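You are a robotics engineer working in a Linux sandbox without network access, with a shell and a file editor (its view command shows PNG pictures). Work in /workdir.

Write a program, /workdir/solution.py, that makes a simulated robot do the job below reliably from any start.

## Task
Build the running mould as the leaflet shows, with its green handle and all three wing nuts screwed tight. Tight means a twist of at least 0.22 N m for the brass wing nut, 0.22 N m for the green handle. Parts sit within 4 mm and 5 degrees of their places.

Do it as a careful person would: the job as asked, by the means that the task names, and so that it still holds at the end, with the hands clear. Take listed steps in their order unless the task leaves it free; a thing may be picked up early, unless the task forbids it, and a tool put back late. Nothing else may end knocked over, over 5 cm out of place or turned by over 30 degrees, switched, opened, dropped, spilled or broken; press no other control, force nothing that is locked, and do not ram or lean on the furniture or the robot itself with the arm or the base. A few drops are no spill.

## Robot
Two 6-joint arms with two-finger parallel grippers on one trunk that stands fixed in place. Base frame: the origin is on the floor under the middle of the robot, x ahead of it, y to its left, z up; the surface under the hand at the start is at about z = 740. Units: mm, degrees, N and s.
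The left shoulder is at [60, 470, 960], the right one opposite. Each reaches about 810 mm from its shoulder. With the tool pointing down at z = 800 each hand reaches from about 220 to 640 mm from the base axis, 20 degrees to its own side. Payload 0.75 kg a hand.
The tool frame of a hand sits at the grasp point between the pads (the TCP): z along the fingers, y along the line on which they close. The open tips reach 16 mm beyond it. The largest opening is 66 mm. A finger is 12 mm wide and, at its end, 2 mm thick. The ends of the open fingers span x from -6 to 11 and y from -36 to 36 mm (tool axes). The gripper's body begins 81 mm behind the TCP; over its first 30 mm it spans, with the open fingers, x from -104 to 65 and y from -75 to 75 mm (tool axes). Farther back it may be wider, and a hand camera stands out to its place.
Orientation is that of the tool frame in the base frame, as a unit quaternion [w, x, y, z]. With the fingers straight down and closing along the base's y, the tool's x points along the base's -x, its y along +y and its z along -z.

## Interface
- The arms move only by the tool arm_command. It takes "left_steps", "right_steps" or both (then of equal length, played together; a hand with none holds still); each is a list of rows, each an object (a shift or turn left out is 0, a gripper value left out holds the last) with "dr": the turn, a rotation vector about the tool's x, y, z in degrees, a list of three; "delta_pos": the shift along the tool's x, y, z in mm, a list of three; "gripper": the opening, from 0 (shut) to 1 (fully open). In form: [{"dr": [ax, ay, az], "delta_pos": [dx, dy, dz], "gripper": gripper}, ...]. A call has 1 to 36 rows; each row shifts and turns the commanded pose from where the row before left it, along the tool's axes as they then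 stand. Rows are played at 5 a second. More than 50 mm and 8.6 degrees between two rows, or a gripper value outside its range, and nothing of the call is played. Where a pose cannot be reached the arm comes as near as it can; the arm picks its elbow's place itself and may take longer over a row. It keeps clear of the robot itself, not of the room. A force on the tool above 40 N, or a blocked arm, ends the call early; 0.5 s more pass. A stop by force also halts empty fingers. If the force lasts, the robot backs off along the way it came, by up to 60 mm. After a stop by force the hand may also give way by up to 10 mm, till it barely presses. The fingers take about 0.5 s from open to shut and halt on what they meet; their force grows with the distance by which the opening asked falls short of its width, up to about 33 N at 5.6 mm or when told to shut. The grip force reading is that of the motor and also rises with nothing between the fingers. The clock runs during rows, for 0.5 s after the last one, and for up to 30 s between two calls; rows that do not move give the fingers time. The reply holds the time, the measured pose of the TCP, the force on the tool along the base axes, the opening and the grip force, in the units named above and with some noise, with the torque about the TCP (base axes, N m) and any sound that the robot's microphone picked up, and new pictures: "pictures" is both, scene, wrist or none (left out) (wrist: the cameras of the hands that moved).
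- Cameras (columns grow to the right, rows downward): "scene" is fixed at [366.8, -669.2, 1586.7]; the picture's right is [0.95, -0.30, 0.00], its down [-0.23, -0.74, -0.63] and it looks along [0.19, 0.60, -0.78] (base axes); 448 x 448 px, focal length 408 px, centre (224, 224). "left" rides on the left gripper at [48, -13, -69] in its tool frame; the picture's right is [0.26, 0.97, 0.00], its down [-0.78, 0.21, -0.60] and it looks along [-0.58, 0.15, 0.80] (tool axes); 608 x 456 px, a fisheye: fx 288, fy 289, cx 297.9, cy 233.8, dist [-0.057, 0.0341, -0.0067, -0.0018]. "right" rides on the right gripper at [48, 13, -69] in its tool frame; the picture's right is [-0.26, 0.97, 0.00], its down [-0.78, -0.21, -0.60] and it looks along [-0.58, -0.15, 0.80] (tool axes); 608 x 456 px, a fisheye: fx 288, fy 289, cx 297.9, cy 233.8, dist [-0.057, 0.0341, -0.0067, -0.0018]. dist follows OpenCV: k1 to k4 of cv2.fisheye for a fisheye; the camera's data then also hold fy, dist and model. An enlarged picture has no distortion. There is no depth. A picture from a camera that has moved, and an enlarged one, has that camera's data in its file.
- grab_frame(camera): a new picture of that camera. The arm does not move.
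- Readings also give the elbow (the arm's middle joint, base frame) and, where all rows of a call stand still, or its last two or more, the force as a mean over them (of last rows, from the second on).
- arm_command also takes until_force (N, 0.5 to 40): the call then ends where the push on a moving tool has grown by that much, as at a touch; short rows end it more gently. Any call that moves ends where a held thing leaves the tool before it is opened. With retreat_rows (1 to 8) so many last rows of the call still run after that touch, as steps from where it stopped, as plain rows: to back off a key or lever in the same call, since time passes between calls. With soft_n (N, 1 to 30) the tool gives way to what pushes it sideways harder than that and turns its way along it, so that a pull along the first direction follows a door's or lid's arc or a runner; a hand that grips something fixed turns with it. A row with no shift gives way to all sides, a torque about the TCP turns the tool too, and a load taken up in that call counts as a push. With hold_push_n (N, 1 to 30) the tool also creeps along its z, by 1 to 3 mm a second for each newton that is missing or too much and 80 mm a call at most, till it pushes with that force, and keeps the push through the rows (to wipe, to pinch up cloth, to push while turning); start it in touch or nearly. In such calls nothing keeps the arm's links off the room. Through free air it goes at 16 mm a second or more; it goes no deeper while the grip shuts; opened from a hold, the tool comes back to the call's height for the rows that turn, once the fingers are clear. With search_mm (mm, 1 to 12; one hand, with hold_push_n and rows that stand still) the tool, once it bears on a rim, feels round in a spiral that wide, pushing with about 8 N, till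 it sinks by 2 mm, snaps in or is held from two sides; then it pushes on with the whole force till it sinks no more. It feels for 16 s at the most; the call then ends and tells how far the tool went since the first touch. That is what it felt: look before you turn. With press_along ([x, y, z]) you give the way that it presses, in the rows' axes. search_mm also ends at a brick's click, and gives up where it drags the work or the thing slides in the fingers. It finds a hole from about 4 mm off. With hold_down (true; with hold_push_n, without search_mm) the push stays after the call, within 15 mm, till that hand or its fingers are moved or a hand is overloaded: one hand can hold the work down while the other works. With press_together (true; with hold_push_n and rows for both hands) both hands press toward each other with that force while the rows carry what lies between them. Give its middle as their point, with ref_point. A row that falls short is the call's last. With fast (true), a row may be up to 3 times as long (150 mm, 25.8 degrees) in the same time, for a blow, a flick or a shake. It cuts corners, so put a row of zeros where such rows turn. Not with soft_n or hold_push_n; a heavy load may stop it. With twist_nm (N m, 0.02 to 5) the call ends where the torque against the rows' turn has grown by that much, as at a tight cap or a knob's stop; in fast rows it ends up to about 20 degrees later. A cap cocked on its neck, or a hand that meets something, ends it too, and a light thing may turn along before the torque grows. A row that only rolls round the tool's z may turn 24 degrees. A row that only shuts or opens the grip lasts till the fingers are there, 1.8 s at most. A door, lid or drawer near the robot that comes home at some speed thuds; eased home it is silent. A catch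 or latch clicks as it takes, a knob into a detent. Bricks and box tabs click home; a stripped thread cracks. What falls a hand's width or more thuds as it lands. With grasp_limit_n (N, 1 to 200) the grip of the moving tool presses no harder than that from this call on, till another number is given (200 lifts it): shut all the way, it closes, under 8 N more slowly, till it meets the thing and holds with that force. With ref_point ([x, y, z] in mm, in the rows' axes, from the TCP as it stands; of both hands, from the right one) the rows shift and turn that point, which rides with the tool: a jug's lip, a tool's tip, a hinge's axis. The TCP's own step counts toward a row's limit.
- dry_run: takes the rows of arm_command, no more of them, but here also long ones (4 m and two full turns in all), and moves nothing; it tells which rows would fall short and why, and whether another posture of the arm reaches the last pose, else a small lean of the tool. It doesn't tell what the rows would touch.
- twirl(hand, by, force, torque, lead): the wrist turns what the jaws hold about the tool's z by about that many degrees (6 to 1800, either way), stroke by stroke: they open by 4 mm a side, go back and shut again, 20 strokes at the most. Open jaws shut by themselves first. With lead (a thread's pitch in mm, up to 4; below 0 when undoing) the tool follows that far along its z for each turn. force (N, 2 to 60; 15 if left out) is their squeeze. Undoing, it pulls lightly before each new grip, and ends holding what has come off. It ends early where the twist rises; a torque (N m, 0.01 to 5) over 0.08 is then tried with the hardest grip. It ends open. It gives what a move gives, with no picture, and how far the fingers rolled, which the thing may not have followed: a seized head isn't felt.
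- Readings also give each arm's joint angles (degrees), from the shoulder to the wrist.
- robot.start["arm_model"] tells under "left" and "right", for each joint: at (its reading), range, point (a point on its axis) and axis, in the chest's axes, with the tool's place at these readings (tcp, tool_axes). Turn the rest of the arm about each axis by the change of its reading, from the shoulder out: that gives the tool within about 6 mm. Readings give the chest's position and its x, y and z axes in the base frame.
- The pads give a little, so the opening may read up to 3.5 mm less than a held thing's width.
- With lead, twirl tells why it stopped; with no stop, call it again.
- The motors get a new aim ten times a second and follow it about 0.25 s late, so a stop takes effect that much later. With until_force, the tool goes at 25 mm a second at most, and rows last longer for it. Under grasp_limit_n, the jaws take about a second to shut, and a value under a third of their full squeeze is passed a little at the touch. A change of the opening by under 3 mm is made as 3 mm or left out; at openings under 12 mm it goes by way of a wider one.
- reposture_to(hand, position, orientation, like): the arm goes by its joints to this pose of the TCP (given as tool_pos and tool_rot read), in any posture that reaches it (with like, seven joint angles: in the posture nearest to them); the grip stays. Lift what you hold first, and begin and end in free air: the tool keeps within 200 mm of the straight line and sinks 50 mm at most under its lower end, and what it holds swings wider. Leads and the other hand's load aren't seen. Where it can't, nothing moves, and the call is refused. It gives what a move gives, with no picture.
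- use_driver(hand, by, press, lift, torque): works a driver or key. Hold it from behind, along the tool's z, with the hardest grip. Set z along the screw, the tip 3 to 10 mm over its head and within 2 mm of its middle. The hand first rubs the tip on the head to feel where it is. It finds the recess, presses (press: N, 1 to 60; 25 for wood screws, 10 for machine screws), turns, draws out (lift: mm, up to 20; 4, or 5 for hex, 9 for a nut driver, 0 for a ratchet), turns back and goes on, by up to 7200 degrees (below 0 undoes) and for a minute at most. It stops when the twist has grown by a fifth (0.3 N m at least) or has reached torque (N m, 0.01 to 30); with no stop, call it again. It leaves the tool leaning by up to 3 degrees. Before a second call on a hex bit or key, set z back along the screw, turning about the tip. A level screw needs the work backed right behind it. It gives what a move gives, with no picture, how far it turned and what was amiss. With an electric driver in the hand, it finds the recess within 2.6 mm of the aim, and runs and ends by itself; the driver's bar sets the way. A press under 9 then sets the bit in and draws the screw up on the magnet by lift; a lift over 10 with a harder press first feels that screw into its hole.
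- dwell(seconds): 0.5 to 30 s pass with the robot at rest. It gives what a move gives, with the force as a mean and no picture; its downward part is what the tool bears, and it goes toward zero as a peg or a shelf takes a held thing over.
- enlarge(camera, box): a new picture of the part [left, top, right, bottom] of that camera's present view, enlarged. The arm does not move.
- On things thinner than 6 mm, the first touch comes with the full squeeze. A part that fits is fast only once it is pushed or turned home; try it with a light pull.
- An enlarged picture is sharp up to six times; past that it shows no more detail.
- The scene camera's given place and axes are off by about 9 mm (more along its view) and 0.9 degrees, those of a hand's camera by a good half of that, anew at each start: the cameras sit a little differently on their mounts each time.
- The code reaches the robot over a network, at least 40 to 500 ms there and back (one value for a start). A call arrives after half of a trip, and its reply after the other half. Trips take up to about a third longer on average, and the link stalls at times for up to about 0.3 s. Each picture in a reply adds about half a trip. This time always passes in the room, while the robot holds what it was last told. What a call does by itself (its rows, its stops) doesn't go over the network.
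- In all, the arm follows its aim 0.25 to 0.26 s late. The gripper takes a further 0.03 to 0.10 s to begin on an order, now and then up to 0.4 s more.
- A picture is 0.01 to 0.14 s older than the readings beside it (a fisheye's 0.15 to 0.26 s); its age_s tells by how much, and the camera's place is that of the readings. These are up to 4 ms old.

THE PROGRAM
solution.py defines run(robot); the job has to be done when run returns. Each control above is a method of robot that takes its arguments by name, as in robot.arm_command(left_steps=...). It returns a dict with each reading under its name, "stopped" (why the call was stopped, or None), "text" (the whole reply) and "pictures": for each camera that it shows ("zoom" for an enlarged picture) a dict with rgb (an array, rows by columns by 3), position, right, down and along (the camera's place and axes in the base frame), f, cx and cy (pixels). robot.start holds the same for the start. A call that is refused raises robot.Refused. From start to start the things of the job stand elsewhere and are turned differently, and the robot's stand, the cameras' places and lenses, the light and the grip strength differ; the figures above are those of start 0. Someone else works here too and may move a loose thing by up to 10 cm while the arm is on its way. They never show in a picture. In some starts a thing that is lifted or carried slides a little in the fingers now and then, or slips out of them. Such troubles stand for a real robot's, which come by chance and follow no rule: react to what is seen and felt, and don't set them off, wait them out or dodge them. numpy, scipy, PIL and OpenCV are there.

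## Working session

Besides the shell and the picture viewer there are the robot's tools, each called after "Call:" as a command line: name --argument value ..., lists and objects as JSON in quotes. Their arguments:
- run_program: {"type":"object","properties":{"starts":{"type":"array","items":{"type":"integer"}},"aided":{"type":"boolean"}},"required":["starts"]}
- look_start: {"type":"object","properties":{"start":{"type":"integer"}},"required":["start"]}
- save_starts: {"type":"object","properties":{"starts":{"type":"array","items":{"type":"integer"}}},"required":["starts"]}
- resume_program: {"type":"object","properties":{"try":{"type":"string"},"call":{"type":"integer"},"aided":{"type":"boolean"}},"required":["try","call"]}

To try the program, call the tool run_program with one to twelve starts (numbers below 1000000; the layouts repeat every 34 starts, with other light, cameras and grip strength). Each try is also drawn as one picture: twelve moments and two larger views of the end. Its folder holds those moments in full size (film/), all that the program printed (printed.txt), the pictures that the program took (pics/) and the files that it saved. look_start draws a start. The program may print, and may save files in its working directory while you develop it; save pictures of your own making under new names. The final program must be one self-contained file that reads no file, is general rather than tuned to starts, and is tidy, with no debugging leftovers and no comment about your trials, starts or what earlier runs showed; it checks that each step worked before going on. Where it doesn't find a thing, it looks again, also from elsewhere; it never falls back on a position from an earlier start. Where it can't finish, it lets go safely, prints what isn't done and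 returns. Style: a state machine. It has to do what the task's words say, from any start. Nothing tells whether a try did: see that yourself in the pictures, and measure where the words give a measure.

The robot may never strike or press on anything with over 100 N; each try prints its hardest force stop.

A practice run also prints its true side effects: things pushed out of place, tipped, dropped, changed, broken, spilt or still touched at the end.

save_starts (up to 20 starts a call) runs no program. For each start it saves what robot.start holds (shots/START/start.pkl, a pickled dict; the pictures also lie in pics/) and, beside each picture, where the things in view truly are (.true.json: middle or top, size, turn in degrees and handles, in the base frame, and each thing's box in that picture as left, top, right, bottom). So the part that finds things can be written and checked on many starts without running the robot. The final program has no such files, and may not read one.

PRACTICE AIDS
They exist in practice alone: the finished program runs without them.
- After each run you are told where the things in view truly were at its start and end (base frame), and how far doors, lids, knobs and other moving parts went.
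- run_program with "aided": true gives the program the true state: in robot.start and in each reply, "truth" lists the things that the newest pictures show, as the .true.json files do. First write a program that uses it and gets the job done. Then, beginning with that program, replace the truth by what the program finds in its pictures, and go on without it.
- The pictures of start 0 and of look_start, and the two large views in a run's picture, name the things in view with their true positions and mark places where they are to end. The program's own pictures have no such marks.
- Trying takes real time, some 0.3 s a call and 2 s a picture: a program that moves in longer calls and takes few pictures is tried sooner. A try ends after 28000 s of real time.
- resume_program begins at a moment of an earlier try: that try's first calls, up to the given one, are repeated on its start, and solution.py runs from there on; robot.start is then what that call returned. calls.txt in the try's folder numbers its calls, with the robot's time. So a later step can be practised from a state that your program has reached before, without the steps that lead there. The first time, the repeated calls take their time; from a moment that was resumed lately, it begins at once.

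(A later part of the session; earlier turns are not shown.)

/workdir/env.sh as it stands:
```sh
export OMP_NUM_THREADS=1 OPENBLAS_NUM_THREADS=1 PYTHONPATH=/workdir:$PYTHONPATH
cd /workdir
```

```bash
. /workdir/env.sh; cd /workdir; cat src/p9_building.py
```

```text
# ---------------------------------------------------------------- building the mould

FEELERS = np.vstack([np.zeros((2, 3)), circle(0.9, 5)[[0, 2, 4, 1, 3]], circle(1.7, 5)[[1, 3, 0, 2, 4]], circle(2.5, 4)[[1, 3, 0, 2]]])
SWINGS = (0, 0, 1, -1, 0, 2, -2, 1, -1, 0, 3, -3, 0, 0, 0, 0)
RIDGE = np.mgrid[-9:10:18, 60:151:10, 73:74].reshape(3, -1).T
Gate = collections.namedtuple('Gate', 'height points lean', defaults=[np.zeros(3)])


def gates(state, flipped):
    """The heights above its seat at which these points of a part may catch, and the way to lean it past."""
    far = (-89 if flipped else 89) * X
    return {State.STOCK: [Gate(61, [[0, 0, 18]]), Gate(21.5, [[0, 25, 18]])],
            State.TEMPLATE: [Gate(32.7, [[0, 132, 70]]), Gate(14, [[0, 20, 56]], -X), Gate(8.9, [[0, 0, 70]])],
            State.LOW_BRACE: [Gate(30.7, [far]), Gate(19, [-far])], State.HIGH_BRACE: [Gate(19, [far, -far])]}[state]


def feelers(gate, pivot):
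    """Small moves with which a part feels its way past a gate; it swings about the pivot once that sits on a stud."""
    points = np.array(gate.points)
    if pivot is None:
        return [shifted(turned(np.eye(4), rz(0.4 * swing), points.mean(0)), off) for off, swing in zip(FEELERS, SWINGS)]
    return [shifted(turned(np.eye(4), rz(np.degrees(swing / norm((points[0] - pivot)[:2]))), pivot), (1 + index % 3) * gate.lean)
            for index, swing in enumerate(SWINGS[:12])]


class Builder(Handler):
    """Puts the parts on the slipper's studs."""

    @property
    def slipper(self):
        return self.named('slipper')[0]

    def stud(self, name):
        return apply(levelled(self.named(STUDS[name].part)[0].T, BENCH), STUDS[name].top)

    def seats(self, state):
        """Where the part of a step belongs, as the mould now stands."""
        part, stud, nominal = PLACES[state]
        if part == 'template':
            return levelled(self.named('stock')[0].T, BENCH)[None]
        if part == 'brace':
            return brace_seats(self.stud(stud), self.stud('stock'), BENCH + nominal[0, 2, 3])
        if part in SCREWS:
            return seats(self.stud(stud)[:2], BENCH + nominal[0, 2, 3], ANY_WAY)
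        return levelled(self.slipper.T, BENCH) @ nominal

    def mount(self, body, T):
        body.T = T
        body.mount(self.slipper)

    def track(self, views, aloft=False):
        """Fits the slipper and what is mounted on it to new pictures, if these show enough of it."""
        slipper, before = self.slipper, levelled(self.slipper.T, BENCH)
        riders = {body: body.seat for body in self.bodies if body.base is slipper}
        loose = {body: slack([0.4, 0.4, 0.2], [0.2, 0.2, 1], pivot=body.T[:3, 3] - body.centre) for body in riders}
        loose[slipper] = slack([4, 4, 4], [2, 2, 3]) if aloft else slack([4, 4, 0.3], [0.2, 0.2, 3])

        def reset(T):
            slipper.T = T
            for body, seat in riders.items():
                body.seat = seat

        def attempt(T):
            reset(T)
            scores = np.array(list(fit(views, loose, self.others(*loose)).values()))
            return scores.prod(1).sum() / (scores[:, 1].sum() + 5), scores[:, 1].sum()

        score, count = attempt(before)
        if count < 40:
            trace(self, 'track: too little', count)
            return reset(before)
        if score < 0.55:
            pivot = views[0].arm.tool(views[0].q)[:3, 3]
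            starts = [shifted(turned(before, rz(yaw), pivot), by) for yaw in (0, -4, 4) for by in [0, *circle(5, 5)]]
            starts += [turned(before, rz(yaw), pivot) for yaw in range(-8, -41, -5)]
            score, count = attempt(max(starts, key=attempt))
        if score < SEEN:
            reset(before)
            raise Lost(slipper, 'is not where it was')
        swinging = [body for body in self.named('stock') + self.named('template') if body in riders]
        if swinging and max(view.sees(apply(swinging[-1].T, RIDGE), self.bodies).mean() for view in views) > 0.4:
            riders.update({body: seats(CENTRE_STUD, 0, [np.clip(azimuth(swinging[-1].seat[:3, 0]), -2, 2)])[0] for body in swinging})
        trace(self, 'track', score, int(count), difference(slipper.T, before)[[0, 1, 2, 5]], *[f'stock yaw {azimuth(s[:3, 0]):.2f}' for b, s in riders.items() if b.name == 'stock'])
        reset(slipper.T)

    def watch(self, arm, quiet=False):
        self.quiet = quiet
        view = self.glance(arm)
        self.track([view])
        self.quiet = False
        return view

    def height(self, body, T, points):
        """How far the highest of these points of a body lies above its place at T."""
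        return (apply(body.T, points) - apply(T, points))[:, 2].max()

    def feed(self, arm, goal, points, floor, step=2.5):
        """Lowers the load in short steps till these points of it are down to floor above their goal.

        It ends early where the load stands on something. Returns the height that is left.
        """
        stalls, left = 0, self.height(arm.load, goal(), points)
        while left > floor and stalls < 2:
            down = 3.5 if stalls else np.clip((left - floor) / 1.5, 2.5, step)
            self.follow(arm, [self.posture(arm, shifted(goal(), (left - down) * Z) @ inv(arm.hold))], 0.1)
            self.watch(arm, True)
            before, left = left, self.height(arm.load, goal(), points)
            stalls = stalls + 1 if before - left < 1 else 0
            trace(self, 'feed', *(apply(inv(goal()) @ arm.load.T, points) - points).round(1), f'tip {rvec(arm.hold)[1]:.1f}')
        return left

    def lower(self, arm, state, way):
        """Lets the load down over its studs, this way round. The template starts aside, so that its plate misses the stock."""
        body, passes, met = arm.load, gates(state, way), np.zeros((0, 3))
        first, aside = passes[0].height, 4.0 * (state is State.TEMPLATE)

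        def seat():
            return self.seats(state)[way]

        def above(height, off=0.0):
            return seat() @ pose(None, [off, 0, height]) @ inv(arm.hold)

        self.reach(arm, seat() @ pose(None, OVERHEAD[body.name]) @ inv(arm.hold))
        self.watch(arm)
        if aside:
            self.line(arm, above(OVERHEAD[body.name][2], aside))
            self.feed(arm, lambda: seat() @ pose(None, aside * X), passes[0].points, first + 14, 10)
        self.place(arm, above(first + 8), speed=30)
        self.watch(arm)
        for gate in passes:
            moves, met = feelers(gate, met[0] if len(met) else None), np.vstack([met, gate.points])
            self.feed(arm, lambda: seat() @ moves[0], met, gate.height + 5, 5)
            for move in moves:
                if self.feed(arm, lambda: seat() @ move, met, gate.height - 4) < gate.height - 3:
                    break
                self.line(arm, above(gate.height + 3), 20)
                self.watch(arm)
            else:
                raise Setback(f'the {body.name} does not go over its studs')
        if self.feed(arm, seat, met, -3, 4) > 2.5:
            raise Setback(f'the {body.name} does not go home')
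        self.let_go(arm)
        self.mount(body, seat())
        self.watch(arm)

    def overview(self, count):
        """So many pictures of the whole mould from different sides."""
        views = self.look_round(self.slipper.at(self.slipper.T @ pose(None, 50 * Y + 20 * Z)), count, 250)
        self.track(views)
        return views

    @property
    def skew(self):
        """By how many degrees the stock was last seen to stand askew in the slipper."""
        return azimuth(self.named('stock')[0].seat[:3, 0])


# ---------------------------------------------------------------- screwing

PITCH, ROLL, WIDE, PULL, HOLD = 1.25, 160.0, 56.0, 7.0, 16.0
SEATED, BITING, ENOUGH, TIGHT = 0.07, 0.27, 0.55, 0.66
SQUARE, STOCK_FOOT = 0.3, 155.0
Twist = collections.namedtuple('Twist', 'push short behind deeper opening sweep strokes')
TWISTS = dict(nut=Twist(3, -9, 80, 2, 22, 110, 1), handle=Twist(12, 0.7, 0, 0, 0, 140, 5))


class Screwer(Builder):
    """Turns the handle and the wing nuts on; the other hand holds the mould down for the last twist."""

    def upright(self, arm, point, roll):
        """A pose for the load upright at a point, with the wrist rolled about so far clockwise."""
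        outward = (point - arm.shoulder) * [1, 1, 0]
        T = frame(-Z, np.cross(Z, outward), point) @ pose(rz(roll)) @ arm.hold
        return pose(levelled(T, 0)[:3, :3], point)

    def roll(self, arm, by, rate=100.0, **options):
        """Turns only the wrist, clockwise by so many degrees, at so many a second."""
        count = max(int(np.ceil(abs(by) / rate * 5)), 1)
        aims = [arm.aim + np.eye(6)[5] * arm.side * by * share for share in np.linspace(0, 1, count + 1)[1:]]
        return self.play(arm, aims + aims[-1:], **options)

    def on_stud(self, body, stud):
        return pose(levelled(body.T, 0)[:3, :3], [*self.stud(stud)[:2], body.T[2, 3]])

    def holds(self, arm, stud):
        """Pulls lightly at the load; tells whether the stud comes along with it."""
        start = arm.tool()
        self.line(arm, shifted(start, PULL * Z), 20)
        self.track([self.glance(arm)], True)
        apart = arm.load.T[2, 3] - apply(self.named(STUDS[stud].part)[0].T, STUDS[stud].top)[2]
        trace(self, 'pull', apart, arm.tool()[2, 3] - start[2, 3], self.slipper.T[2, 3] - BENCH, rvec(self.slipper.T)[:2])
        self.line(arm, start, 15)
        self.watch(arm)
        return apart < 0.5

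    def start_thread(self, arm, stud):
        """Sets the load on a stud, turns it till its thread has taken, and opens the fingers."""
        body, foot = arm.load, np.zeros((1, 3))

        def at(height, roll, off=0):
            return self.upright(arm, self.stud(stud) + off + height * Z, roll)

        def wind(height, first, last, off):
            path = [self.posture(arm, at(height, roll, off) @ inv(arm.hold)) for roll in np.linspace(first, last, 17)[1:]]
            arm.push = TWISTS[body.name].push * (last > first)
            self.follow(arm, path, relax=False)
            self.lean(arm, 0)
            self.watch(arm)

        self.reach(arm, at(25, -ROLL) @ inv(arm.hold))
        self.watch(arm)
        for off in FEELERS[:8]:
            self.place(arm, at(5, -ROLL, off) @ inv(arm.hold), 1.0, 30)
            self.watch(arm)
            rest = self.feed(arm, lambda: at(0, -ROLL, off), foot, -4)
            try:
                wind(rest - 3.5, -ROLL, ROLL, off)
                trace(self, 'thread', rest, self.height(body, at(0, ROLL), foot), arm.q[5], arm.width)
                taken = self.height(body, at(0, ROLL), foot) < min(rest - 0.7, -2.1) or self.holds(arm, stud)
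            except Setback as setback:
                arm.load = None
                raise Lost(body, f'was left on its stud: {setback}') from setback
            if taken:
                self.grip(arm, WIDE)
                arm.load = None
                return self.mount(body, self.on_stud(body, stud))
            wind(1, ROLL, -ROLL, off)
        raise Setback(f'the thread of the {body.name} does not take')

    def sight(self, arm, body, stud):
        """Sees how far a screw on its stud has turned and sunk."""
        view = self.watch(arm)
        starts = [self.on_stud(body, stud) @ pose(rz(yaw)) for yaw in range(0, 180, 20 if body.name == 'nut' else 180)]
        before = body.T
        score = best_fit([view], body, self.others(body), starts, slack([0.5, 0.5, 1.5], [0.5, 0.5, 15]))
        trace(self, 'sight', body.name, score, 'height', body.T[2, 3] - self.stud(stud)[2], 'yaw', azimuth(body.seat[:3, 0]), difference(body.T, before)[[0, 1, 2, 5]])
        if score < SEEN:
            body.mount(None)
            raise Lost(body, 'is not on its stud')
        self.mount(body, self.on_stud(body, stud))

    def stances(self, arm, body, stud, behind, sweep):
        """Tool poses round a screw with the fingers so far behind its wings, from which the wrist can sweep on."""
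        T = self.on_stud(body, stud)
        tools = np.array([T @ pose(rz(behind + yaw)) @ GRASPS[body.name][0].T for yaw in range(0, 360, 180 if body.name == 'nut' else 15)])
        rolls = arm.side * arm.postures(tools)[:, 5]
        return [tools[i] for i in np.argsort(rolls) if -ROLL - 6 < rolls[i] < ROLL + 6 - sweep]

    def hover(self, arm, T):
        """Brings the open fingers above a tool pose at a screw."""
        self.back_off(arm)
        self.grip(arm, WIDE)
        self.reach(arm, shifted(T, RISE * Z))

    def straddle(self, arm, body, stud, T):
        """Stands the open fingers round a screw in this pose, corrected by a look at the screw."""
        stance = inv(body.T) @ T

        def tool():
            options = [body.T @ pose(rz(yaw)) @ stance for yaw in (0, 180)]
            return min(options, key=lambda option: gap(option, T)[1])

        if arm.tool()[2, 3] > T[2, 3] + 15:
            self.sight(arm, body, stud)
            self.line(arm, tool(), 35)
        else:
            self.roll(arm, arm.side * (self.posture(arm, T)[5] - arm.q[5]))
        self.sight(arm, body, stud)
        if self.settle(arm, tool(), 0.9, 4) > 4:
            raise Setback(f'the fingers do not get round the {body.name}')

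    def clasp(self, body, stud, liking):
        """Grips a screw on its stud in the stance that is most to this liking; returns the arm."""
        arm = min(self.arms, key=lambda arm: upright_strain(arm, body.centre[None] + 15 * Z)[0] + ramp(norm(arm.tool()[:3, 3] - body.centre), 50, 100))
        stances = self.stances(arm, body, stud, 0, 0)
        if not stances:
            raise Lost(self.slipper, 'is out of reach')
        T = max(stances, key=liking) if liking else stances[0]
        if arm.adrift or gap(arm.tool(), T)[0] > 10:
            self.hover(arm, T)
        self.straddle(arm, body, stud, T)
        self.grip(arm, 0)
        return arm

    def release(self, arm, body, start):
        """Lets go of a screw that has turned with the wrist from this angle on."""
        rolled = arm.side * (arm.q[5] - start)
        trace(self, 'stroke', start, rolled, arm.twist, arm.width)
        self.mount(body, shifted(body.T @ pose(rz(-rolled)), -rolled / 360 * PITCH * Z))
        self.lean(arm, 0)
        self.grip(arm, WIDE)

    def run_down(self, body, stud, seat):
        """Turns a nut down till it meets its seat at this height, the handle till just short of it.

        The hand bears down meanwhile, so that the thread does not lift the mould.
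        """
        floor = seat + TWISTS[body.name].short
        for _ in range(14):
            if body.T[2, 3] < floor + 0.15:
                return
            arm, stopped = self.clasp(body, stud, None), False
            self.lean(arm, TWISTS[body.name].push)
            start, height = arm.q[5], body.T[2, 3]
            try:
                self.roll(arm, np.clip((height - floor) / PITCH * 360, 0, ROLL - arm.side * start), 45 if height < seat + 2.3 else 100, twist_nm=SEATED)
            except Stopped as stop:
                stopped = True
                if 'torque' not in str(stop):
                    raise
            self.release(arm, body, start)
            if stopped:
                self.back_off(arm)
                if body.T[2, 3] < seat + 1.2:
                    return
        raise Setback(f'the {body.name} does not come down on its seat')

    def square(self, handle):
        """Shifts the mould by its loose handle, so that the stock swings square on its far foot; the braces need that."""
        arm = self.clasp(handle, 'centre', lambda T: -T[:3, 0] @ self.slipper.T[:3, 1])
        for _ in range(5):
            self.watch(arm)
            if abs(self.skew) < SQUARE:
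                break
            self.line(arm, shifted(arm.tool(), -np.radians(self.skew) * STOCK_FOOT * self.slipper.T[:3, 0]), 15)
        self.grip(arm, WIDE)

    def prop(self, state, worker, postures):
        """The cost and the pose with which the other hand best holds the mould, clear of the worker's postures."""
        arm, tools, best = self.other(worker), levelled(self.slipper.T, BENCH) @ props(state), (np.inf, None)
        for cost, T in sorted(zip(strain(arm, tools, True), tools), key=lambda option: option[0]):
            for back in (0, RISE):
                above = backed(shifted(T, 12 * Z), back, True)
                q, hand = arm.postures(above), [arm.hand(above, 0)]
                free = room(arm, q, hand, self.bodies) if cost < best[0] and np.isfinite(q).all() else 0
                apart = min(arm_gap(arm, q, hand, worker, posture) for posture in postures) if free > 4 else 0
                cost += ramp(free, 11, 4) + ramp(apart, 40, 15) if apart > 15 else np.inf
            best = min(best, (cost, T), key=lambda option: option[0])
        return best

    def hold_down(self, arm, T):
        self.grip(arm, 0)
        self.go(arm, self.posture(arm, backed(shifted(T, 12 * Z), RISE, True)))
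        self.press(arm, T, HOLD)

    def team(self, state, body):
        """The cost, the arm and the pose for the last twist of a screw, and the pose in which the other hand holds the mould."""
        twist, stud, options = TWISTS[body.name], PLACES[state].stud, []
        for arm in self.arms:
            for T in self.stances(arm, body, stud, twist.behind, twist.sweep)[::1 if body.name == 'nut' else 4]:
                swept = arm.postures(np.array([T @ pose(rz(roll)) for roll in np.linspace(0, twist.sweep, 4)] + [shifted(T, RISE * Z)]))
                cost = upright_strain(arm, T[None, :3, 3])[0]
                if np.isfinite(swept).all() and all(cost + 0.5 < option[0] for option in options):
                    holding, prop = self.prop(state, arm, swept)
                    options.append((cost + holding, arm, shifted(T, -twist.deeper * Z), prop))
        return min(options, key=lambda option: option[0], default=(np.inf, None, None, None))

    def wrench(self, state, body, undo=False):
        """Twists a screw tight, or slackens it, while the mould is held: the handle in the grip, a nut by the sides of its wings."""
        twist, stud, (cost, arm, T, prop) = TWISTS[body.name], PLACES[state].stud, self.team(state, body)
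        if not np.isfinite(cost):
            raise Setback('no hand can hold the mould')
        T, most, hard = T @ pose(rz(twist.sweep * undo)), 0.0, 0
        self.hover(arm, T)
        self.hold_down(self.other(arm), prop)
        for _ in range(2 if undo else twist.strokes):
            self.straddle(arm, body, stud, T)
            self.grip(arm, twist.opening)
            self.lean(arm, twist.push * (not twist.opening))
            start = arm.q[5]
            while most < TIGHT and hard < 18 and abs(arm.q[5] - start) < twist.sweep - 8:
                self.roll(arm, -22 if undo else 4 if arm.twist > BITING else 10, 25)
                most, hard = max(most, arm.twist), hard + (arm.twist > BITING)
                trace(self, 'twist', arm.side * (arm.q[5] - start), arm.twist, arm.width)
            self.release(arm, body, start)
            if most > ENOUGH or hard == 18:
                break
        self.sight(arm, body, stud)
        self.back_off(arm)
        self.back_off(self.other(arm))
        if not undo and most < ENOUGH:
            raise Setback(f'the {body.name} is not tight yet')
```

```bash
. /workdir/env.sh; cd /workdir; cat src/p9z_job.py src/go.py src/dev1.py src/x0.py; cat fresh.sh mk.py
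```

```text
# ---------------------------------------------------------------- the job

THINGS = dict(leaflet=1, stock=1, slipper=1, brace=2, template=1, rest=1, handle=1, nut=3)
PATIENCE, AWKWARD, ASKEW = 8, 4.5, 0.8


class Job(Screwer):
    """The state machine: a state for each step of the leaflet, and one that deals with setbacks."""

    def __init__(self, robot):
        super().__init__(robot)
        self.site = self.trouble = None
        self.parts, self.finished, self.setbacks = {}, set(), collections.Counter()

    def run(self):
        handlers = {State.SURVEY: self.look_about, State.PREPARE: self.prepare, State.SLIPPER: self.set_slipper,
                    State.CHECK: self.check, State.RECOVER: self.recover, State.GIVE_UP: self.give_up}
        handlers.update({state: functools.partial(self.screw_on if place.part in SCREWS else self.put_on, state)
                         for state, place in PLACES.items() if place.stud})
        state = self.pending()
        while state is not State.DONE:
            try:
                trace(self, '==', state.name)
                state = handlers[state]()
            except Exception as trouble:
                print(f'{state.name}: {trouble}')
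                trace(self, blame(trouble))
                self.trouble = trouble
                self.setbacks[self.pending()] += 1
                if state is State.GIVE_UP:
                    return
                state = State.RECOVER if self.setbacks[self.pending()] < PATIENCE else State.GIVE_UP

    def pending(self):
        return next(state for state in State if state not in self.finished)

    def finish(self, state):
        self.finished.add(state)
        return self.pending()

    def part(self, state):
        """The part for a step: of like parts, the one in a hand, or else by the shortest ways."""
        if state in self.parts and self.parts[state].base:
            return self.parts[state]
        name = PLACES[state].part
        steps = [s for s, place in PLACES.items() if place.part == name and not (s in self.parts and self.parts[s].base)]
        loose, held = [body for body in self.named(name) if not body.base], [arm.load for arm in self.arms]

        def cost(order):
            ways = [norm(body.centre - (self.site @ PLACES[s].seats[0])[:3, 3]) ** 2 for s, body in zip(steps, order)]
            return order[0] not in held, sum(ways)

        self.parts.update(zip(steps, min(itertools.permutations(loose), key=cost)))
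        return self.parts[state]

    def look_about(self):
        """Calibrates the arms and finds all things; what is missing is sought again from other postures."""
        self.bodies, views = [], self.survey(10.0 * bool(self.setbacks))
        if not calibrate(self.arms, views):
            raise Setback('the pictures of the bench do not agree')
        self.bench = bench_outline(views)
        for again in (False, True):
            for name, count in THINGS.items():
                if len(self.named(name)) < count:
                    self.bodies += find(views, name, LEAFLET_AREA if name == 'leaflet' else WORK_AREA, self.bench, self.bodies,
                                        count - len(self.named(name)))
            missing = [name for name, count in THINGS.items() if len(self.named(name)) < count]
            trace(self, *[f'{b.name[:4]} {b.score:.2f}' for b in self.bodies], missing)
            if missing and not again:
                views += self.survey(10.0)
        if set(missing) - {'leaflet'}:
            raise Setback(f'not found: {", ".join(missing)}')
        return self.finish(State.SURVEY)

    def prepare(self):
        """Chooses where to build, and clears that site."""
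        if self.site is None:
            self.site = self.best_site()
            trace(self, 'site', self.site[:2, 3], azimuth(self.site[:3, 0]), gap(self.site, self.slipper.T))
        self.make_room(False)
        return self.finish(State.PREPARE)

    def best_site(self):
        """The site that does best in a rehearsal, of those that look about as good at first sight."""
        options = []
        for site, rough in zip(*sites(self, self.slipper)):
            if all(rough + 16 < cost for cost, _ in options):
                options.append((rough + self.rehearse(site), site))
                trace(self, 'site?', site[:2, 3], azimuth(site[:3, 0]), rough, options[-1][0] - rough)
        return min(options, key=lambda option: option[0])[1]

    def rehearse(self, site):
        """What it would cost to bring the large parts to a site and to tighten the screws there."""
        stage, cost, mould = copy.copy(self), 0.0, ghosts(site)
        fixtures = [body for body in self.bodies if body.name not in GRASPS]
        gone = [body for body in self.others(*fixtures) if min(separation(body, ghost) for ghost in mould[:2]) < ELBOW_ROOM]
        for index, (state, place) in enumerate(PLACES.items()):
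            if place.part in SCREWS:
                stage.bodies, screw = fixtures + mould[:index + 1], mould[index]
                cost += min(2 * max(stage.team(state, screw.at(screw.T @ pose(rz(yaw))))[0] for yaw in (0, 60, 120)), 2 * DEAD_END)
            elif place.part != 'brace':
                body = self.named(place.part)[0]
                cost += min(Plan(self, body, site @ place.seats, 0.0, mould[:index], gone=gone).total, DEAD_END)
                gone.append(body)
        return cost

    def make_room(self, foresee):
        """Puts aside the parts that lie on the site and, with foresight, those that the mould would bar the way to."""
        self.reserved = ghosts(self.site)
        states = [state for state, place in PLACES.items() if place.stud and state not in self.finished]
        for state in states * 2:
            body, standing = self.part(state), ghosts(self.site, state)
            task, held = (body, self.site @ PLACES[state].seats, 0.0, standing), any(arm.load is body for arm in self.arms)
            if body.base:
                continue
            if foresee and not held and not self.failures[body] and picking_cost(self, body, self.others(body)) > AWKWARD and best_slide(self, body):
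                self.slide(body)
            move = held or min(separation(body, ghost) for ghost in standing[:2]) < ELBOW_ROOM - 6
            if foresee and not move:
                gone = [self.part(earlier) for earlier in states[:states.index(state)]]
                move = Plan(self, *task, aside=True).total + 0.7 < min(Plan(self, *task, gone=gone).total, DEAD_END)
            if move:
                self.put_aside(*task)

    def put_aside(self, body, goals, costs, standing):
        step = self.bring(body, goals, costs, standing, True)
        self.put(step.arm, step.T)

    def set_slipper(self):
        if (np.array(gap(self.site, self.slipper.T)) > (12, 5)).any():
            step = self.bring(self.slipper, [self.site])
            self.put(step.arm, step.T)
        self.site = levelled(self.slipper.T, BENCH)
        self.make_room(True)
        return self.finish(State.SLIPPER)

    def put_on(self, state):
        body = self.part(state)
        if not body.base:
            step = self.bring(body, self.seats(state))
            self.lower(step.arm, state, int(np.argmin([gap(seat, step.T)[1] for seat in self.seats(state)])))
        return self.finish(state)

    def screw_on(self, state):
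        body, stud = self.part(state), PLACES[state].stud
        if not body.base:
            self.start_thread(self.bring(body, self.seats(state)).arm, stud)
        self.run_down(body, stud, self.seats(state)[0, 2, 3])
        if state is State.HANDLE:
            self.clamp(body)
        else:
            self.wrench(state, body)
        return self.finish(state)

    def clamp(self, handle):
        """Tightens the handle, and does so anew if it has clamped the stock askew."""
        for attempt in range(4):
            if attempt:
                self.wrench(State.HANDLE, handle, undo=True)
            self.square(handle)
            self.wrench(State.HANDLE, handle)
            self.overview(2)
            if abs(self.skew) < ASKEW + 0.1 * attempt:
                return

    def check(self):
        """Looks the mould over from several sides and takes the hands away."""
        views = self.overview(3)
        for state, body in self.parts.items():
            twin = body.at(body.T)
            score = refine(views, twin, self.others(body), loose=slack(2, 2))
            trace(self, state.name, score, difference(twin.T, body.T))
            if score < SEEN or norm(twin.centre - body.centre) > 4:
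                print(f'The {state.name.lower().replace("_", " ")} was not seen in its place at the end.')
        for arm in self.arms:
            self.park(arm)
        print('All steps are done.')
        return State.DONE

    def free_hands(self, anyhow):
        for arm in self.arms:
            if arm.load and arm.width < 0.5 * arm.grasp.width:
                self.dropped(arm)
            if not arm.load and arm.width > 3 and self.clearance(arm, arm.q) < 15:
                self.grip(arm, arm.width + 16)
        for arm in sorted(self.arms, key=lambda arm: bool(arm.load)):
            self.back_off(arm)
        for arm in self.arms:
            if arm.load:
                self.unload(arm, anyhow)

    def try_place(self, views, body):
        """Mounts a lost part if the views show it in its place or on its stud."""
        state = self.pending()
        if self.parts.get(state) is not body or body.base:
            return
        self.track(nearest_views(views, self.slipper, self.others(self.slipper), 4))
        places, screw = self.seats(state), body.name in SCREWS
        twin = body.at(shifted(places[0], 3 * screw * Z))
        known = self.others(body)
        score = best_fit(nearest_views(views, twin, known, 4), twin, known, shifted(places, 3 * screw * Z), slack([1, 1, 3], [1, 1, 15]))
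        off = twin.T[:3, 3] - places[0, :3, 3]
        trace(self, 'in place?', score, off)
        if score > 0.5 and norm(off[:2]) < 3 and off[2] < (7.5 if screw else 2.5):
            self.mount(body, twin.T)

    def recover(self):
        """Frees the hands and looks again where everything is."""
        count, lost = self.setbacks[self.pending()], getattr(self.trouble, 'body', None)
        self.free_hands(count > 2)
        if State.SURVEY in self.finished:
            views, loose = self.survey(10.0 * (count > 1)), self.others(*(arm.load for arm in self.arms))
            if lost in loose:
                views += self.look_round(lost, 3, 200 + lost.shape.radius)
                self.try_place(views, lost)
            if lost in self.review(views, loose):
                raise Lost(lost, 'is nowhere to be seen')
        return self.pending()

    def give_up(self):
        """Says what is not done, puts down what is held and takes the hands away."""
        print('Not done:', ', '.join(state.name.lower().replace('_', ' ') for state in PLACES if state not in self.finished))
        try:
            self.free_hands(True)
        finally:
            for arm in self.arms:
                self.park(arm)
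        return State.DONE


def run(robot):
    Job(robot).run()
PATIENCE=3
def run(robot):
    if 'CALL' in globals():
        rig=restore(robot,Job)
        for k,v in dict(site=None,trouble=None,parts={},finished={State.SURVEY},setbacks=collections.Counter()).items(): rig.__dict__.setdefault(k,v)
    else:
        robot=Log(robot); rig=Job(robot); robot.rig=rig
    rig.run(); finish(rig)
import pickle, time, io, base64, zlib
np.set_printoptions(precision=2,suppress=True,linewidth=170)
class _P(pickle.Pickler):
    def persistent_id(s,o):
        if isinstance(o,type) and globals().get(o.__name__) is o and o.__module__==Arm.__module__: return ('g',o.__name__)
        if isinstance(o,Log): return ('robot',0)
        if isinstance(o,(View,Exception)): return ('view',0)
        if isinstance(o,np.ndarray) and o.ndim==3 and o.dtype==np.uint8: return ('img',o.shape)
        if isinstance(o,Shape):
            for k,v in SHAPES.items():
                if v is o: return ('shape',k)
class _U(pickle.Unpickler):
    def persistent_load(s,p): return Exception if p[1] in ('Lost','Stuck') else globals()[p[1]] if p[0]=='g' else s.robot if p[0]=='robot' else None if p[0]=='view' else np.broadcast_to(np.uint8(0),p[1]) if p[0]=='img' else SHAPES[p[1]]
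def freeze(o):
    f=io.BytesIO(); _P(f).dump(o); return zlib.compress(f.getvalue())
def thaw(b,robot):
    u=_U(io.BytesIO(zlib.decompress(b))); u.robot=robot; return u.load()
class Log:
    def __init__(s,robot,n=0):
        s.r=robot; s.n=n; s.Refused=robot.Refused; s.start=robot.start; s.rig=None; s.add('start',{},robot.start,None)
    def add(s,name,kw,r,state):
        d={k:v for k,v in r.items() if k not in('pictures','text')}; d['_before']=state
        d['text']=r.get('text')
        d['pictures']={c:{k:(v if k!='rgb' else cv2.imencode('.png',v)[1]) for k,v in p.items()} for c,p in (r.get('pictures') or {}).items()}
        with open('log.pkl','ab') as f: pickle.dump((s.n,name,kw,d),f)
        s.n+=1; s.last=r
    def __getattr__(s,name):
        def f(**kw):
            state=freeze(s.rig) if s.rig else None
            r=getattr(s.r,name)(**kw); s.add(name,kw,r,state)
            for a in s.rig.arms if s.rig else []:
                if a.name+'_steps' in kw or kw.get('hand')==a.name: a.was=(a.aim,a.sent,bool(r.get('stopped')))
            return r
        return f
def restore(robot,cls=None):
    robot=Log(robot,CALL); rig=thaw(base64.b64decode(STATE),robot); robot.rig=rig
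    if cls: rig.__class__=cls
    for a in rig.arms:
        a.read(robot.start); a.push=getattr(a,'push',0.0); a.illusion=getattr(a,'illusion',np.zeros(3)); rig.failures=getattr(rig,'failures',collections.Counter())
        if not hasattr(a,'sent'): a.told(a.aim); a.adrift=True
        elif a.adrift and hasattr(a,'was'): a.aim,a.sent,a.adrift=a.was
    return rig
def say(rig,*a):
    with open('trace.txt','a') as f: print(f'[{rig.robot.n-1}]',*a,file=f)
def finish(rig): rig.robot.dwell(seconds=0.5)
def trace(rig,*a):
    if 'last' in getattr(rig.robot,'__dict__',{}) and not getattr(rig,'quiet',0): say(rig,*[f'{x:.2f}' if isinstance(x,float) else x for x in a])
def show(steps): return ' '.join(f"{s.arm.name[0]}{'SGDA'[s.kind]}({s.T[0,3]:.0f},{s.T[1,3]:.0f}|t{angle_between((s.T@s.grasp.T)[:3,2],-Z):.0f})" for s in steps)
def blame(e):
    import traceback
    tb=traceback.extract_tb(e.__traceback__)
    s=type(e).__name__+' '+'>'.join(f'{f.name}:{f.lineno}' for f in tb[1:])
    if not isinstance(e,Setback): print(s); raise e
    return s+' : '+str(e)
def nearest(rig,name,p): return min((b for b in rig.bodies if b.name==name),key=lambda b:norm(b.centre[:2]-p))
def zoom(rig,arm,p,r):
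    cam=arm.camera(); v=View(dict(rgb=np.zeros((456,608,3)),f=288,cx=298,cy=234,dist=[-0.057,0.0341,-0.0067,-0.0018]),cam)
    u=v.project(p); h=288*r/norm(p-cam[:3,3]); box=np.clip([u[0]-h,u[1]-h,u[0]+h,u[1]+h],0,[607,455,607,455])
    pic=rig.call('enlarge',camera=arm.name,box=[int(b) for b in box])['pictures']['zoom']
    return View(pic,arm.camera()@inv(arm.chain(arm.q)[2]@arm.mount)@picture_pose(pic),[arm.hand(whole=False)])
def rest_of(rig,b): return [o for o in rig.bodies if o is not b]
def xlook(rig,arm,b,slack=None):
    rig.play(arm,[arm.aim]*2); v=rig.view(arm); old=b.T; s=refine([v],b,rest_of(rig,b),slack=slack)
    say(rig,'look',b.name,f'{s:.2f}',difference(b.T,old),b.centre); return v
def xpick(rig,arm,b,g,rise=45,**opt):
    T=b.T@g.T; rig.grip(arm,g.opening); rig.go(arm,rig.posture(arm,shifted(T,-rise*way_in(T)))); xlook(rig,arm,b)
    T=b.T@g.T; N=shifted(T,-14*way_in(T)); rig.line(arm,N); say(rig,'near',difference(arm.tool(),N)); m=rig.settle(arm,N); say(rig,'settled',m,difference(arm.tool(),N),arm.trim)
    xlook(rig,arm,b); T=b.T@g.T
    rig.line(arm,T,30); say(rig,'down',difference(arm.tool(),T)); m=rig.settle(arm,T,0.8,2); say(rig,'settled',m,difference(arm.tool(),T))
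    rig.grip(arm,0,**opt); say(rig,'gripped',arm.width,rig.robot.last[arm.name+'_grip_force'],difference(arm.tool(),T),arm.force)
    arm.load,arm.hold=b,inv(g.T); H=inv(arm.tool())@b.T; arm.hold=pose(arm.hold[:3,:3],[H[0,3],arm.hold[1,3],H[2,3]]) if b.name in('nut','handle') else H
    rig.line(arm,shifted(arm.tool(),rise*Z)); xinspect(rig,arm)
def xinspect(rig,arm):
    b=arm.load; rig.play(arm,[arm.aim]*2); v=rig.view(arm); b.T=arm.tool(v.q)@arm.hold; old=arm.hold
    s=refine([v],b,rest_of(rig,b),slack=np.array([2,2,2,4,4,4.])); arm.hold=inv(arm.tool(v.q))@b.T
    say(rig,'inspect',b.name,f'{s:.2f}',difference(arm.hold,old),arm.width); return v
def xput(rig,arm,P,rise=45,press=1.0):
    b=arm.load; T=P@inv(arm.hold); rig.go(arm,rig.posture(arm,shifted(T,rise*Z))); xinspect(rig,arm)
    T=P@inv(arm.hold); N=shifted(T,6*Z); rig.line(arm,N); m=rig.settle(arm,N); say(rig,'settled',m,difference(arm.tool(),N))
    rig.line(arm,shifted(T,-press*Z),15); say(rig,'down',difference(arm.tool(),T),arm.force)
    b.T=P; xrelease(rig,arm,rise); xlook(rig,arm,b)
def xrelease(rig,arm,rise=45):
    rig.grip(arm,min(arm.width+17,66)); arm.load=None; rig.line(arm,shifted(arm.tool(),-rise*way_in(arm.tool())))
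def best(rig,arm,P,gs,skip=()):
    o=[]
    for g in gs:
        for p in (P if isinstance(P,list) else [P]):
            q=arm.postures(p@g.T); q2=arm.postures(shifted(p@g.T,50*Z))
            if np.isnan(q+q2).any(): continue
            c=rig.clearance(arm,q,g.opening,skip=skip,loaded=False)
            if c>0.3: o.append((abs(q[3])/200+abs(q[5])/300+g.cost+max(0,30-q[4])/20,g,p))
    o.sort(key=lambda t:t[0]); return o[0][1],o[0][2]
def show(steps): return ' '.join(f"{s.arm.name[0]}{'SGDA'[s.kind]}({s.T[0,3]:.0f},{s.T[1,3]:.0f}|t{angle_between((s.T@s.grasp.T)[:3,2],-Z):.0f})" for s in steps)
def held(arm,g):
    h=Grasp.__new__(Grasp); h.__dict__.update(g.__dict__); h.T=inv(arm.hold); arm.grasp=h
def xbring(rig,b,goals,pics=False):
    for _ in range(8):
        steps=Plan(rig,b,goals).steps(); s=steps[0]; say(rig,show(steps)); o=rig.other(s.arm)
        if s.kind==START:
            rig.go(o,PARK); b.T=s.T; xpick(rig,s.arm,b,s.grasp); held(s.arm,s.grasp)
            if pics: zoom(rig,s.arm,b.centre,32)
        elif s.kind==DOWN: xput(rig,s.arm,s.T)
        elif s.kind==AIR: xhand(rig,s,steps[1])
        else: return steps
def part(rig,n): return [b for b in rig.bodies if b.name==n][0]
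def xboth(rig,arm,others):
    b=arm.load; rig.play(arm,[arm.aim]*1); v=rig.view(arm); b.T=arm.tool(v.q)@arm.hold; old={o:o.T for o in others+[b]}
    r=fit([v],{b:np.array([2,2,2,4,4,4.]),**{o:np.array([2,2,.3,.3,.3,2]) for o in others}},[o for o in rig.bodies if o is not b and o not in others],(6,3,2))
    arm.hold=inv(arm.tool(v.q))@b.T
    say(rig,'both',*[f'{o.name} {r[o][0]:.2f}/{r[o][1]} {difference(o.T,old[o])}' for o in old]); return v
def xwhere(rig,arm,P,tag):
    D=inv(P)@arm.tool()@arm.hold; say(rig,tag,D[:3,3],rvec(D),'F',arm.force,'w',arm.width)
def xhand(rig,s,t):
    a,c,g=s.arm,t.arm,t.grasp; b=a.load
    rig.go(c,PARK); rig.go(a,rig.posture(a,s.T@inv(a.hold))); xinspect(rig,a)
    rig.grip(c,g.opening); rig.go(c,rig.posture(c,backed(b.T@g.T,45,True)))
    for back in (45,14):
        N=backed(b.T@g.T,back,True); rig.line(c,N); m=rig.settle(c,N,1.0,3); say(rig,'settled',m)
        rig.play(c,[c.aim]); v=rig.view(c); old=b.T; sc=refine([v],b,rest_of(rig,b),slack=np.array([2,2,2,2,2,2.])); say(rig,'taker sees',sc,difference(b.T,old)); a.hold=inv(a.tool())@b.T
    T=b.T@g.T; rig.line(c,T,30); m=rig.settle(c,T,1,2); say(rig,'in',difference(c.tool(),T)); rig.grip(c,0); say(rig,'taken',c.width,a.width,a.force,c.force)
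    c.hold=inv(c.tool())@b.T; c.load=b; a.load=None; rig.grip(a,min(a.width+17,66)); rig.line(a,backed(a.tool(),50,True)); xinspect(rig,c); held(c,g); rig.go(a,PARK)
cd /workdir; cat src/p[1-9]*.py src/dev1.py src/go.py > solution.py
"""python mk.py exp.py RUN CALL : builds solution.py that resumes with the state after that call"""
from lib import *
exp,run,call=sys.argv[1],sys.argv[2],int(sys.argv[3])
L=dv.load(run,False)
nxt=[d for d in L if d['_n']==call+1 and d.get('_before')]
if nxt: st=nxt[0]['_before']
if nxt and int(run[:3])<25 and call!=70:
    rig=thaw(st,Log.__new__(Log)); base=[r for r in RUNS if r.split('_')[1]==run.split('_')[1]][0]
    for a,e in zip(rig.arms,pickle.load(open(f'runs/{base}/cal.pkl','rb'))[0]): a.errors=e
    st=freeze(rig)
if call==70 or not nxt:
    assert call==70
    rig=rig_of(run)
    st=freeze(rig)
src=''.join(open(f).read() for f in sorted(glob.glob('src/p[1-9]*.py')))+open('src/dev1.py').read()
open('solution.py','w').write(src+f'CALL={call}\nSTATE={base64.b64encode(st)!r}\n'+''.join(open(f).read() for f in exp.split(',')))
print(len(st),'bytes of state')
```

```bash
. /workdir/env.sh; cd /workdir; grep -n "" runs/041_start3/trace.txt | cut -d: -f2- | cut -c1-150 | awk '/LOW_NUT/{f=1} f' | grep -v "twist\|sight\|confirm" | head -150
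```

```text
[680] == LOW_NUT
[680] nut rS(365,-370|t45) rD(380,-360|t45) rD(380,-360|t0) rG(357,28|t0)
[697] inspect nut 0.70 [-0.69  0.02  0.07  0.04 -0.18  0.27] 39.60 [0. 0. 0.]
[697] nut rD(380,-360|t45) rD(380,-360|t0) rG(357,28|t0)
[701] inspect nut 0.68 [ 0.77  0.04 -0.76  0.83  1.25  0.33] 39.60 [0. 0. 0.]
[707] nut rS(379,-360|t2) rG(357,28|t0)
[721] inspect nut 0.64 [-0.91  0.21  0.39  0.03  0.12  0.07] 39.60 [0. 0. 0.]
[721] nut rG(357,28|t0)
[725] inspect nut 0.76 [ 0.11  0.08 -0.19  0.01  0.2  -0.09] 39.60 [0. 0. 0.]
[725] track 0.76 474 [-0.23 -1.21  0.16  0.07] stock yaw -0.25
[728] inspect nut 0.75 [ 0.01 -0.   -0.03  0.01  0.    0.05] 39.60 [0. 0. 0.]
[728] track 0.75 379 [ 0.12 -0.05  0.1   0.05] stock yaw -0.28
[731] feed [-0.6  1.   2.8] tip 126.9
[734] feed [-0.2  0.2 -1.2] tip 126.6
[737] feed [-0.2  0.1 -1.4] tip 126.4
[740] feed [-0.1  0.3 -1.5] tip 126.1
[745] inspect nut 0.75 [-0.28 -0.14  0.15  0.29 -0.22  0.03] 39.60 [0. 0. 0.]
[745] track 0.72 448 [ 0.2   0.09  0.25 -0.02] stock yaw -0.47
[745] thread -1.46 -2.70 158.04 39.60
[747] Setback screw_on:2498>run_down:2270>clasp:2248>hover:2221>reach:1795>park:1791>go:993>route:987 : no free way for the right arm
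[747] == RECOVER
[818] == LOW_NUT
[822] track 0.82 328 [-0.17  0.64 -0.01  0.07] stock yaw -0.47
[825] track 0.81 370 [ 0.06  0.04 -0.06  0.06] stock yaw -0.47
[829] stroke 134.01 293.70 0.08 38.20
[834] track 0.78 634 [-0.08  0.72  0.15  0.35] stock yaw -0.16
[838] stroke 20.88 180.27 0.08 39.10
[843] track 0.78 636 [-0.18  0.31  0.08  0.  ] stock yaw -0.09
[847] stroke 20.22 179.93 0.08 39.10
[852] track 0.77 642 [0.14 0.57 0.   0.11] stock yaw -0.09
[855] stroke 20.24 179.91 0.11 38.60
[860] track 0.77 638 [-0.06  0.14  0.13  0.12] stock yaw -0.09
[865] stroke 20.58 179.97 0.08 39.60
[870] track 0.76 632 [-0.06 -0.14  0.01 -0.18] stock yaw -0.03
[876] stroke 20.14 179.91 0.09 39.40
[881] track 0.77 638 [ 0.13 -0.29  0.05 -0.12] stock yaw 0.01
[885] stroke 20.10 126.67 -0.16 39.40
[897] pressing [1.19 0.75 0.53] 18.64
[899] track 0.82 406 [-0.83  0.32  0.06  0.11] stock yaw 0.01
[902] track 0.82 420 [ 0.05  0.    0.01 -0.  ] stock yaw 0.01
[913] stroke 153.69 64.69 0.69 21.40
[917] track 0.60 589 [ 1.35  2.01 -0.05 -0.78] stock yaw 0.01
[920] == HIGH_NUT
[920] nut rS(379,-519|t1) rG(319,-185|t0)
[934] inspect nut 0.64 [-1.43  0.3   0.66 -0.25  0.24  0.08] 39.60 [0. 0. 0.]
[934] nut rG(319,-185|t1)
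[938] inspect nut 0.82 [ 0.29  0.1  -0.73  0.03 -0.27  0.09] 39.60 [0. 0. 0.]
[938] track 0.75 470 [-0.64 -0.74 -0.05  0.04] stock yaw 0.01
[942] inspect nut 0.79 [ 0.15 -0.02 -0.23  0.24  0.02 -0.02] 39.60 [0. 0. 0.]
[942] track 0.73 453 [ 0.2  -0.06  0.02 -0.05] stock yaw 0.01
[945] feed [ 1.2 -0.9  4.3] tip -126.8
[948] feed [ 0.7 -0.6  1.2] tip -126.7
[951] feed [-0.3  0.2 -0.7] tip 126.8
[954] feed [-0.3  0.3 -0.9] tip 126.4
[957] feed [-0.3  0.3 -1. ] tip 126.2
[962] inspect nut 0.71 [-0.29 -0.08  0.16 -0.16 -0.65 -0.4 ] 39.60 [0. 0. 0.]
[962] track 0.75 279 [ 0.36 -0.    0.04 -0.06] stock yaw 0.01
[962] thread -1.01 -2.39 158.32 39.60
[966] track 0.75 867 [-0.07  1.07  0.15 -0.1 ] stock yaw 0.01
[971] stroke -20.82 180.12 0.16 39.60
[976] track 0.74 874 [-0.04  0.31  0.27 -0.32] stock yaw 0.26
[982] stroke -20.40 179.61 0.15 39.60
[987] track 0.74 872 [-0.59  0.41  0.14 -0.39] stock yaw 0.26
[991] stroke -20.40 179.91 0.17 39.60
[996] track 0.73 877 [-0.01  0.1   0.22 -0.23] stock yaw 0.49
[1000] stroke -20.38 179.69 0.16 39.60
[1005] track 0.73 867 [-0.17  0.2   0.09 -0.04] stock yaw 0.49
[1011] stroke -20.07 179.18 0.11 39.60
[1016] track 0.74 870 [-0.03  0.16  0.19 -0.24] stock yaw 0.49
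[1020] stroke -20.39 179.74 0.15 39.60
[1025] track 0.74 868 [ 0.07  0.16  0.08 -0.15] stock yaw 0.49
[1029] stroke -20.59 179.99 0.16 39.60
[1034] track 0.73 869 [ 0.12  0.37  0.19 -0.08] stock yaw 0.49
[1037] stroke -20.30 68.30 -0.14 39.60
[1050] pressing [-1.94 -1.7   0.46] 31.72
[1052] track 0.76 685 [ 0.11 -0.26  0.1  -0.06] stock yaw 0.49
[1055] track 0.75 750 [-0.45  0.03  0.04  0.01] stock yaw 0.49
[1066] stroke -32.10 60.33 0.67 22.80
[1070] track 0.61 640 [-0.15  0.28  0.23 -0.15] stock yaw 0.49
[1073] == STOCK_NUT
[1073] nut rS(497,-568|t11) rD(495,-568|t0) rD(495,-568|t45) rD(500,-560|t45) rD(500,-560|t0) rG(474,-102|t0)
[1089] inspect nut 0.72 [-0.7   0.79  0.46 -1.12 -3.4   0.18] 8.60 [0. 0. 0.]
[1089] nut rD(495,-568|t3) rD(495,-568|t45) rD(500,-560|t45) rD(500,-560|t0) rG(474,-102|t0)
[1092] inspect nut 0.73 [-0.01  0.03 -0.46 -0.51 -3.48 -0.13] 8.60 [0. 0. 0.]
[1098] nut rS(497,-570|t47) rD(500,-560|t45) rD(500,-560|t0) rG(474,-102|t0)
[1112] Lost screw_on:2497>bring:1959>pick:1869>take:1845 : the nut was not gripped as meant: the fingers closed to 0 mm
[1112] == RECOVER
[1192] track 0.74 1386 [-0.56 -0.52  0.39 -0.07] stock yaw -0.07
[1192] in place? 0.13 [ 0.09 -0.55  3.66]
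[1192] doubt nut 0.07 0.47 [  9.55  -8.04   1.28 -19.33  -0.43 -15.39]
[1192] == STOCK_NUT
[1192] nut rS(505,-578|t9) rD(540,-570|t0) rD(540,-570|t45) rD(500,-560|t45) rD(500,-560|t0) rG(473,-104|t0)
[1207] inspect nut 0.51 [-1.69  0.27 -2.16 -0.21  4.45  0.35] 8.60 [0. 0. 0.]
[1207] nut rD(540,-570|t5) rD(540,-570|t45) rD(500,-560|t45) rD(500,-560|t0) rG(473,-104|t0)
[1210] inspect nut 0.49 [ 0.69  0.23 -1.16 -0.2   2.07 -0.49] 8.60 [0. 0. 0.]
[1217] nut rS(546,-569|t49) rD(540,-560|t45) rD(540,-560|t0) rG(473,-104|t0)
[1228] Lost screw_on:2497>bring:1959>pick:1868 : the nut could not be reached: the fingers met something
[1228] == RECOVER
[1309] track 0.76 1649 [0.14 0.05 0.55 0.05] stock yaw -0.02
[1309] in place? 0.10 [ 0.66 -0.37  2.87]
[1309] == STOCK_NUT
[1309] nut rS(544,-569|t17) rA(413,-51|t36) lA(413,-51|t56) lD(300,40|t0) rD(300,40|t0) rG(473,-104|t0)
[1324] inspect nut 0.73 [-1.14  0.73  0.84 -0.91 -3.02  0.02] 8.60 [0. 0. 0.]
[1324] nut rA(413,-51|t34) lA(413,-51|t56) lD(300,40|t0) rD(300,40|t0) rG(473,-104|t0)
[1327] inspect nut 0.69 [ 0.1   0.12 -0.38 -0.46 -1.43 -0.32] 8.60 [0. 0. 0.]
[1335] taker sees 0.79 [ 1.4  -0.92 -1.74  0.9   2.78  0.83]
[1341] taker sees 0.79 [-0.04  0.94  0.14  0.76  0.04 -0.07]
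[1350] inspect nut 0.84 [-0.33  0.5   0.32 -0.49  0.08 -0.49] 39.40 [0. 0. 0.]
[1350] nut lD(300,40|t1) rD(300,40|t0) rG(473,-104|t0)
[1355] inspect nut 0.76 [-0.12  0.01  0.35  0.06  0.37 -0.1 ] 39.40 [0. 0. 0.]
[1364] nut rS(299,39|t1) rG(473,-104|t0)
[1380] inspect nut 0.75 [-0.48  0.15 -0.36  0.16 -0.48  0.63] 39.10 [0. 0. 0.]
[1380] nut rG(473,-104|t0)
[1384] inspect nut 0.80 [ 0.25  0.11 -0.48  0.07 -0.17  0.13] 39.10 [0. 0. 0.]
[1384] track 0.80 559 [-0.69 -0.58  0.01  0.18] stock yaw -0.02
[1389] inspect nut 0.77 [ 0.31 -0.04 -0.21  0.34  0.67  0.29] 39.10 [0. 0. 0.]
[1389] track 0.76 540 [-0.22 -0.27 -0.06  0.03] stock yaw 0.04
[1392] feed [ 0.4 -0.6  3.8] tip 125.8
[1395] feed [-0.4  1.6  2.2] tip 125.8
[1398] feed [-5.2  6.3  2.3] tip 121.9
[1401] feed [ 5.4  6.6 -6.4] tip 115.6
[1401] Lost screw_on:2497>start_thread:2190 : the nut was left on its stud: the right arm cannot reach [ 475. -110.  858.]
[1401] == GIVE_UP
```

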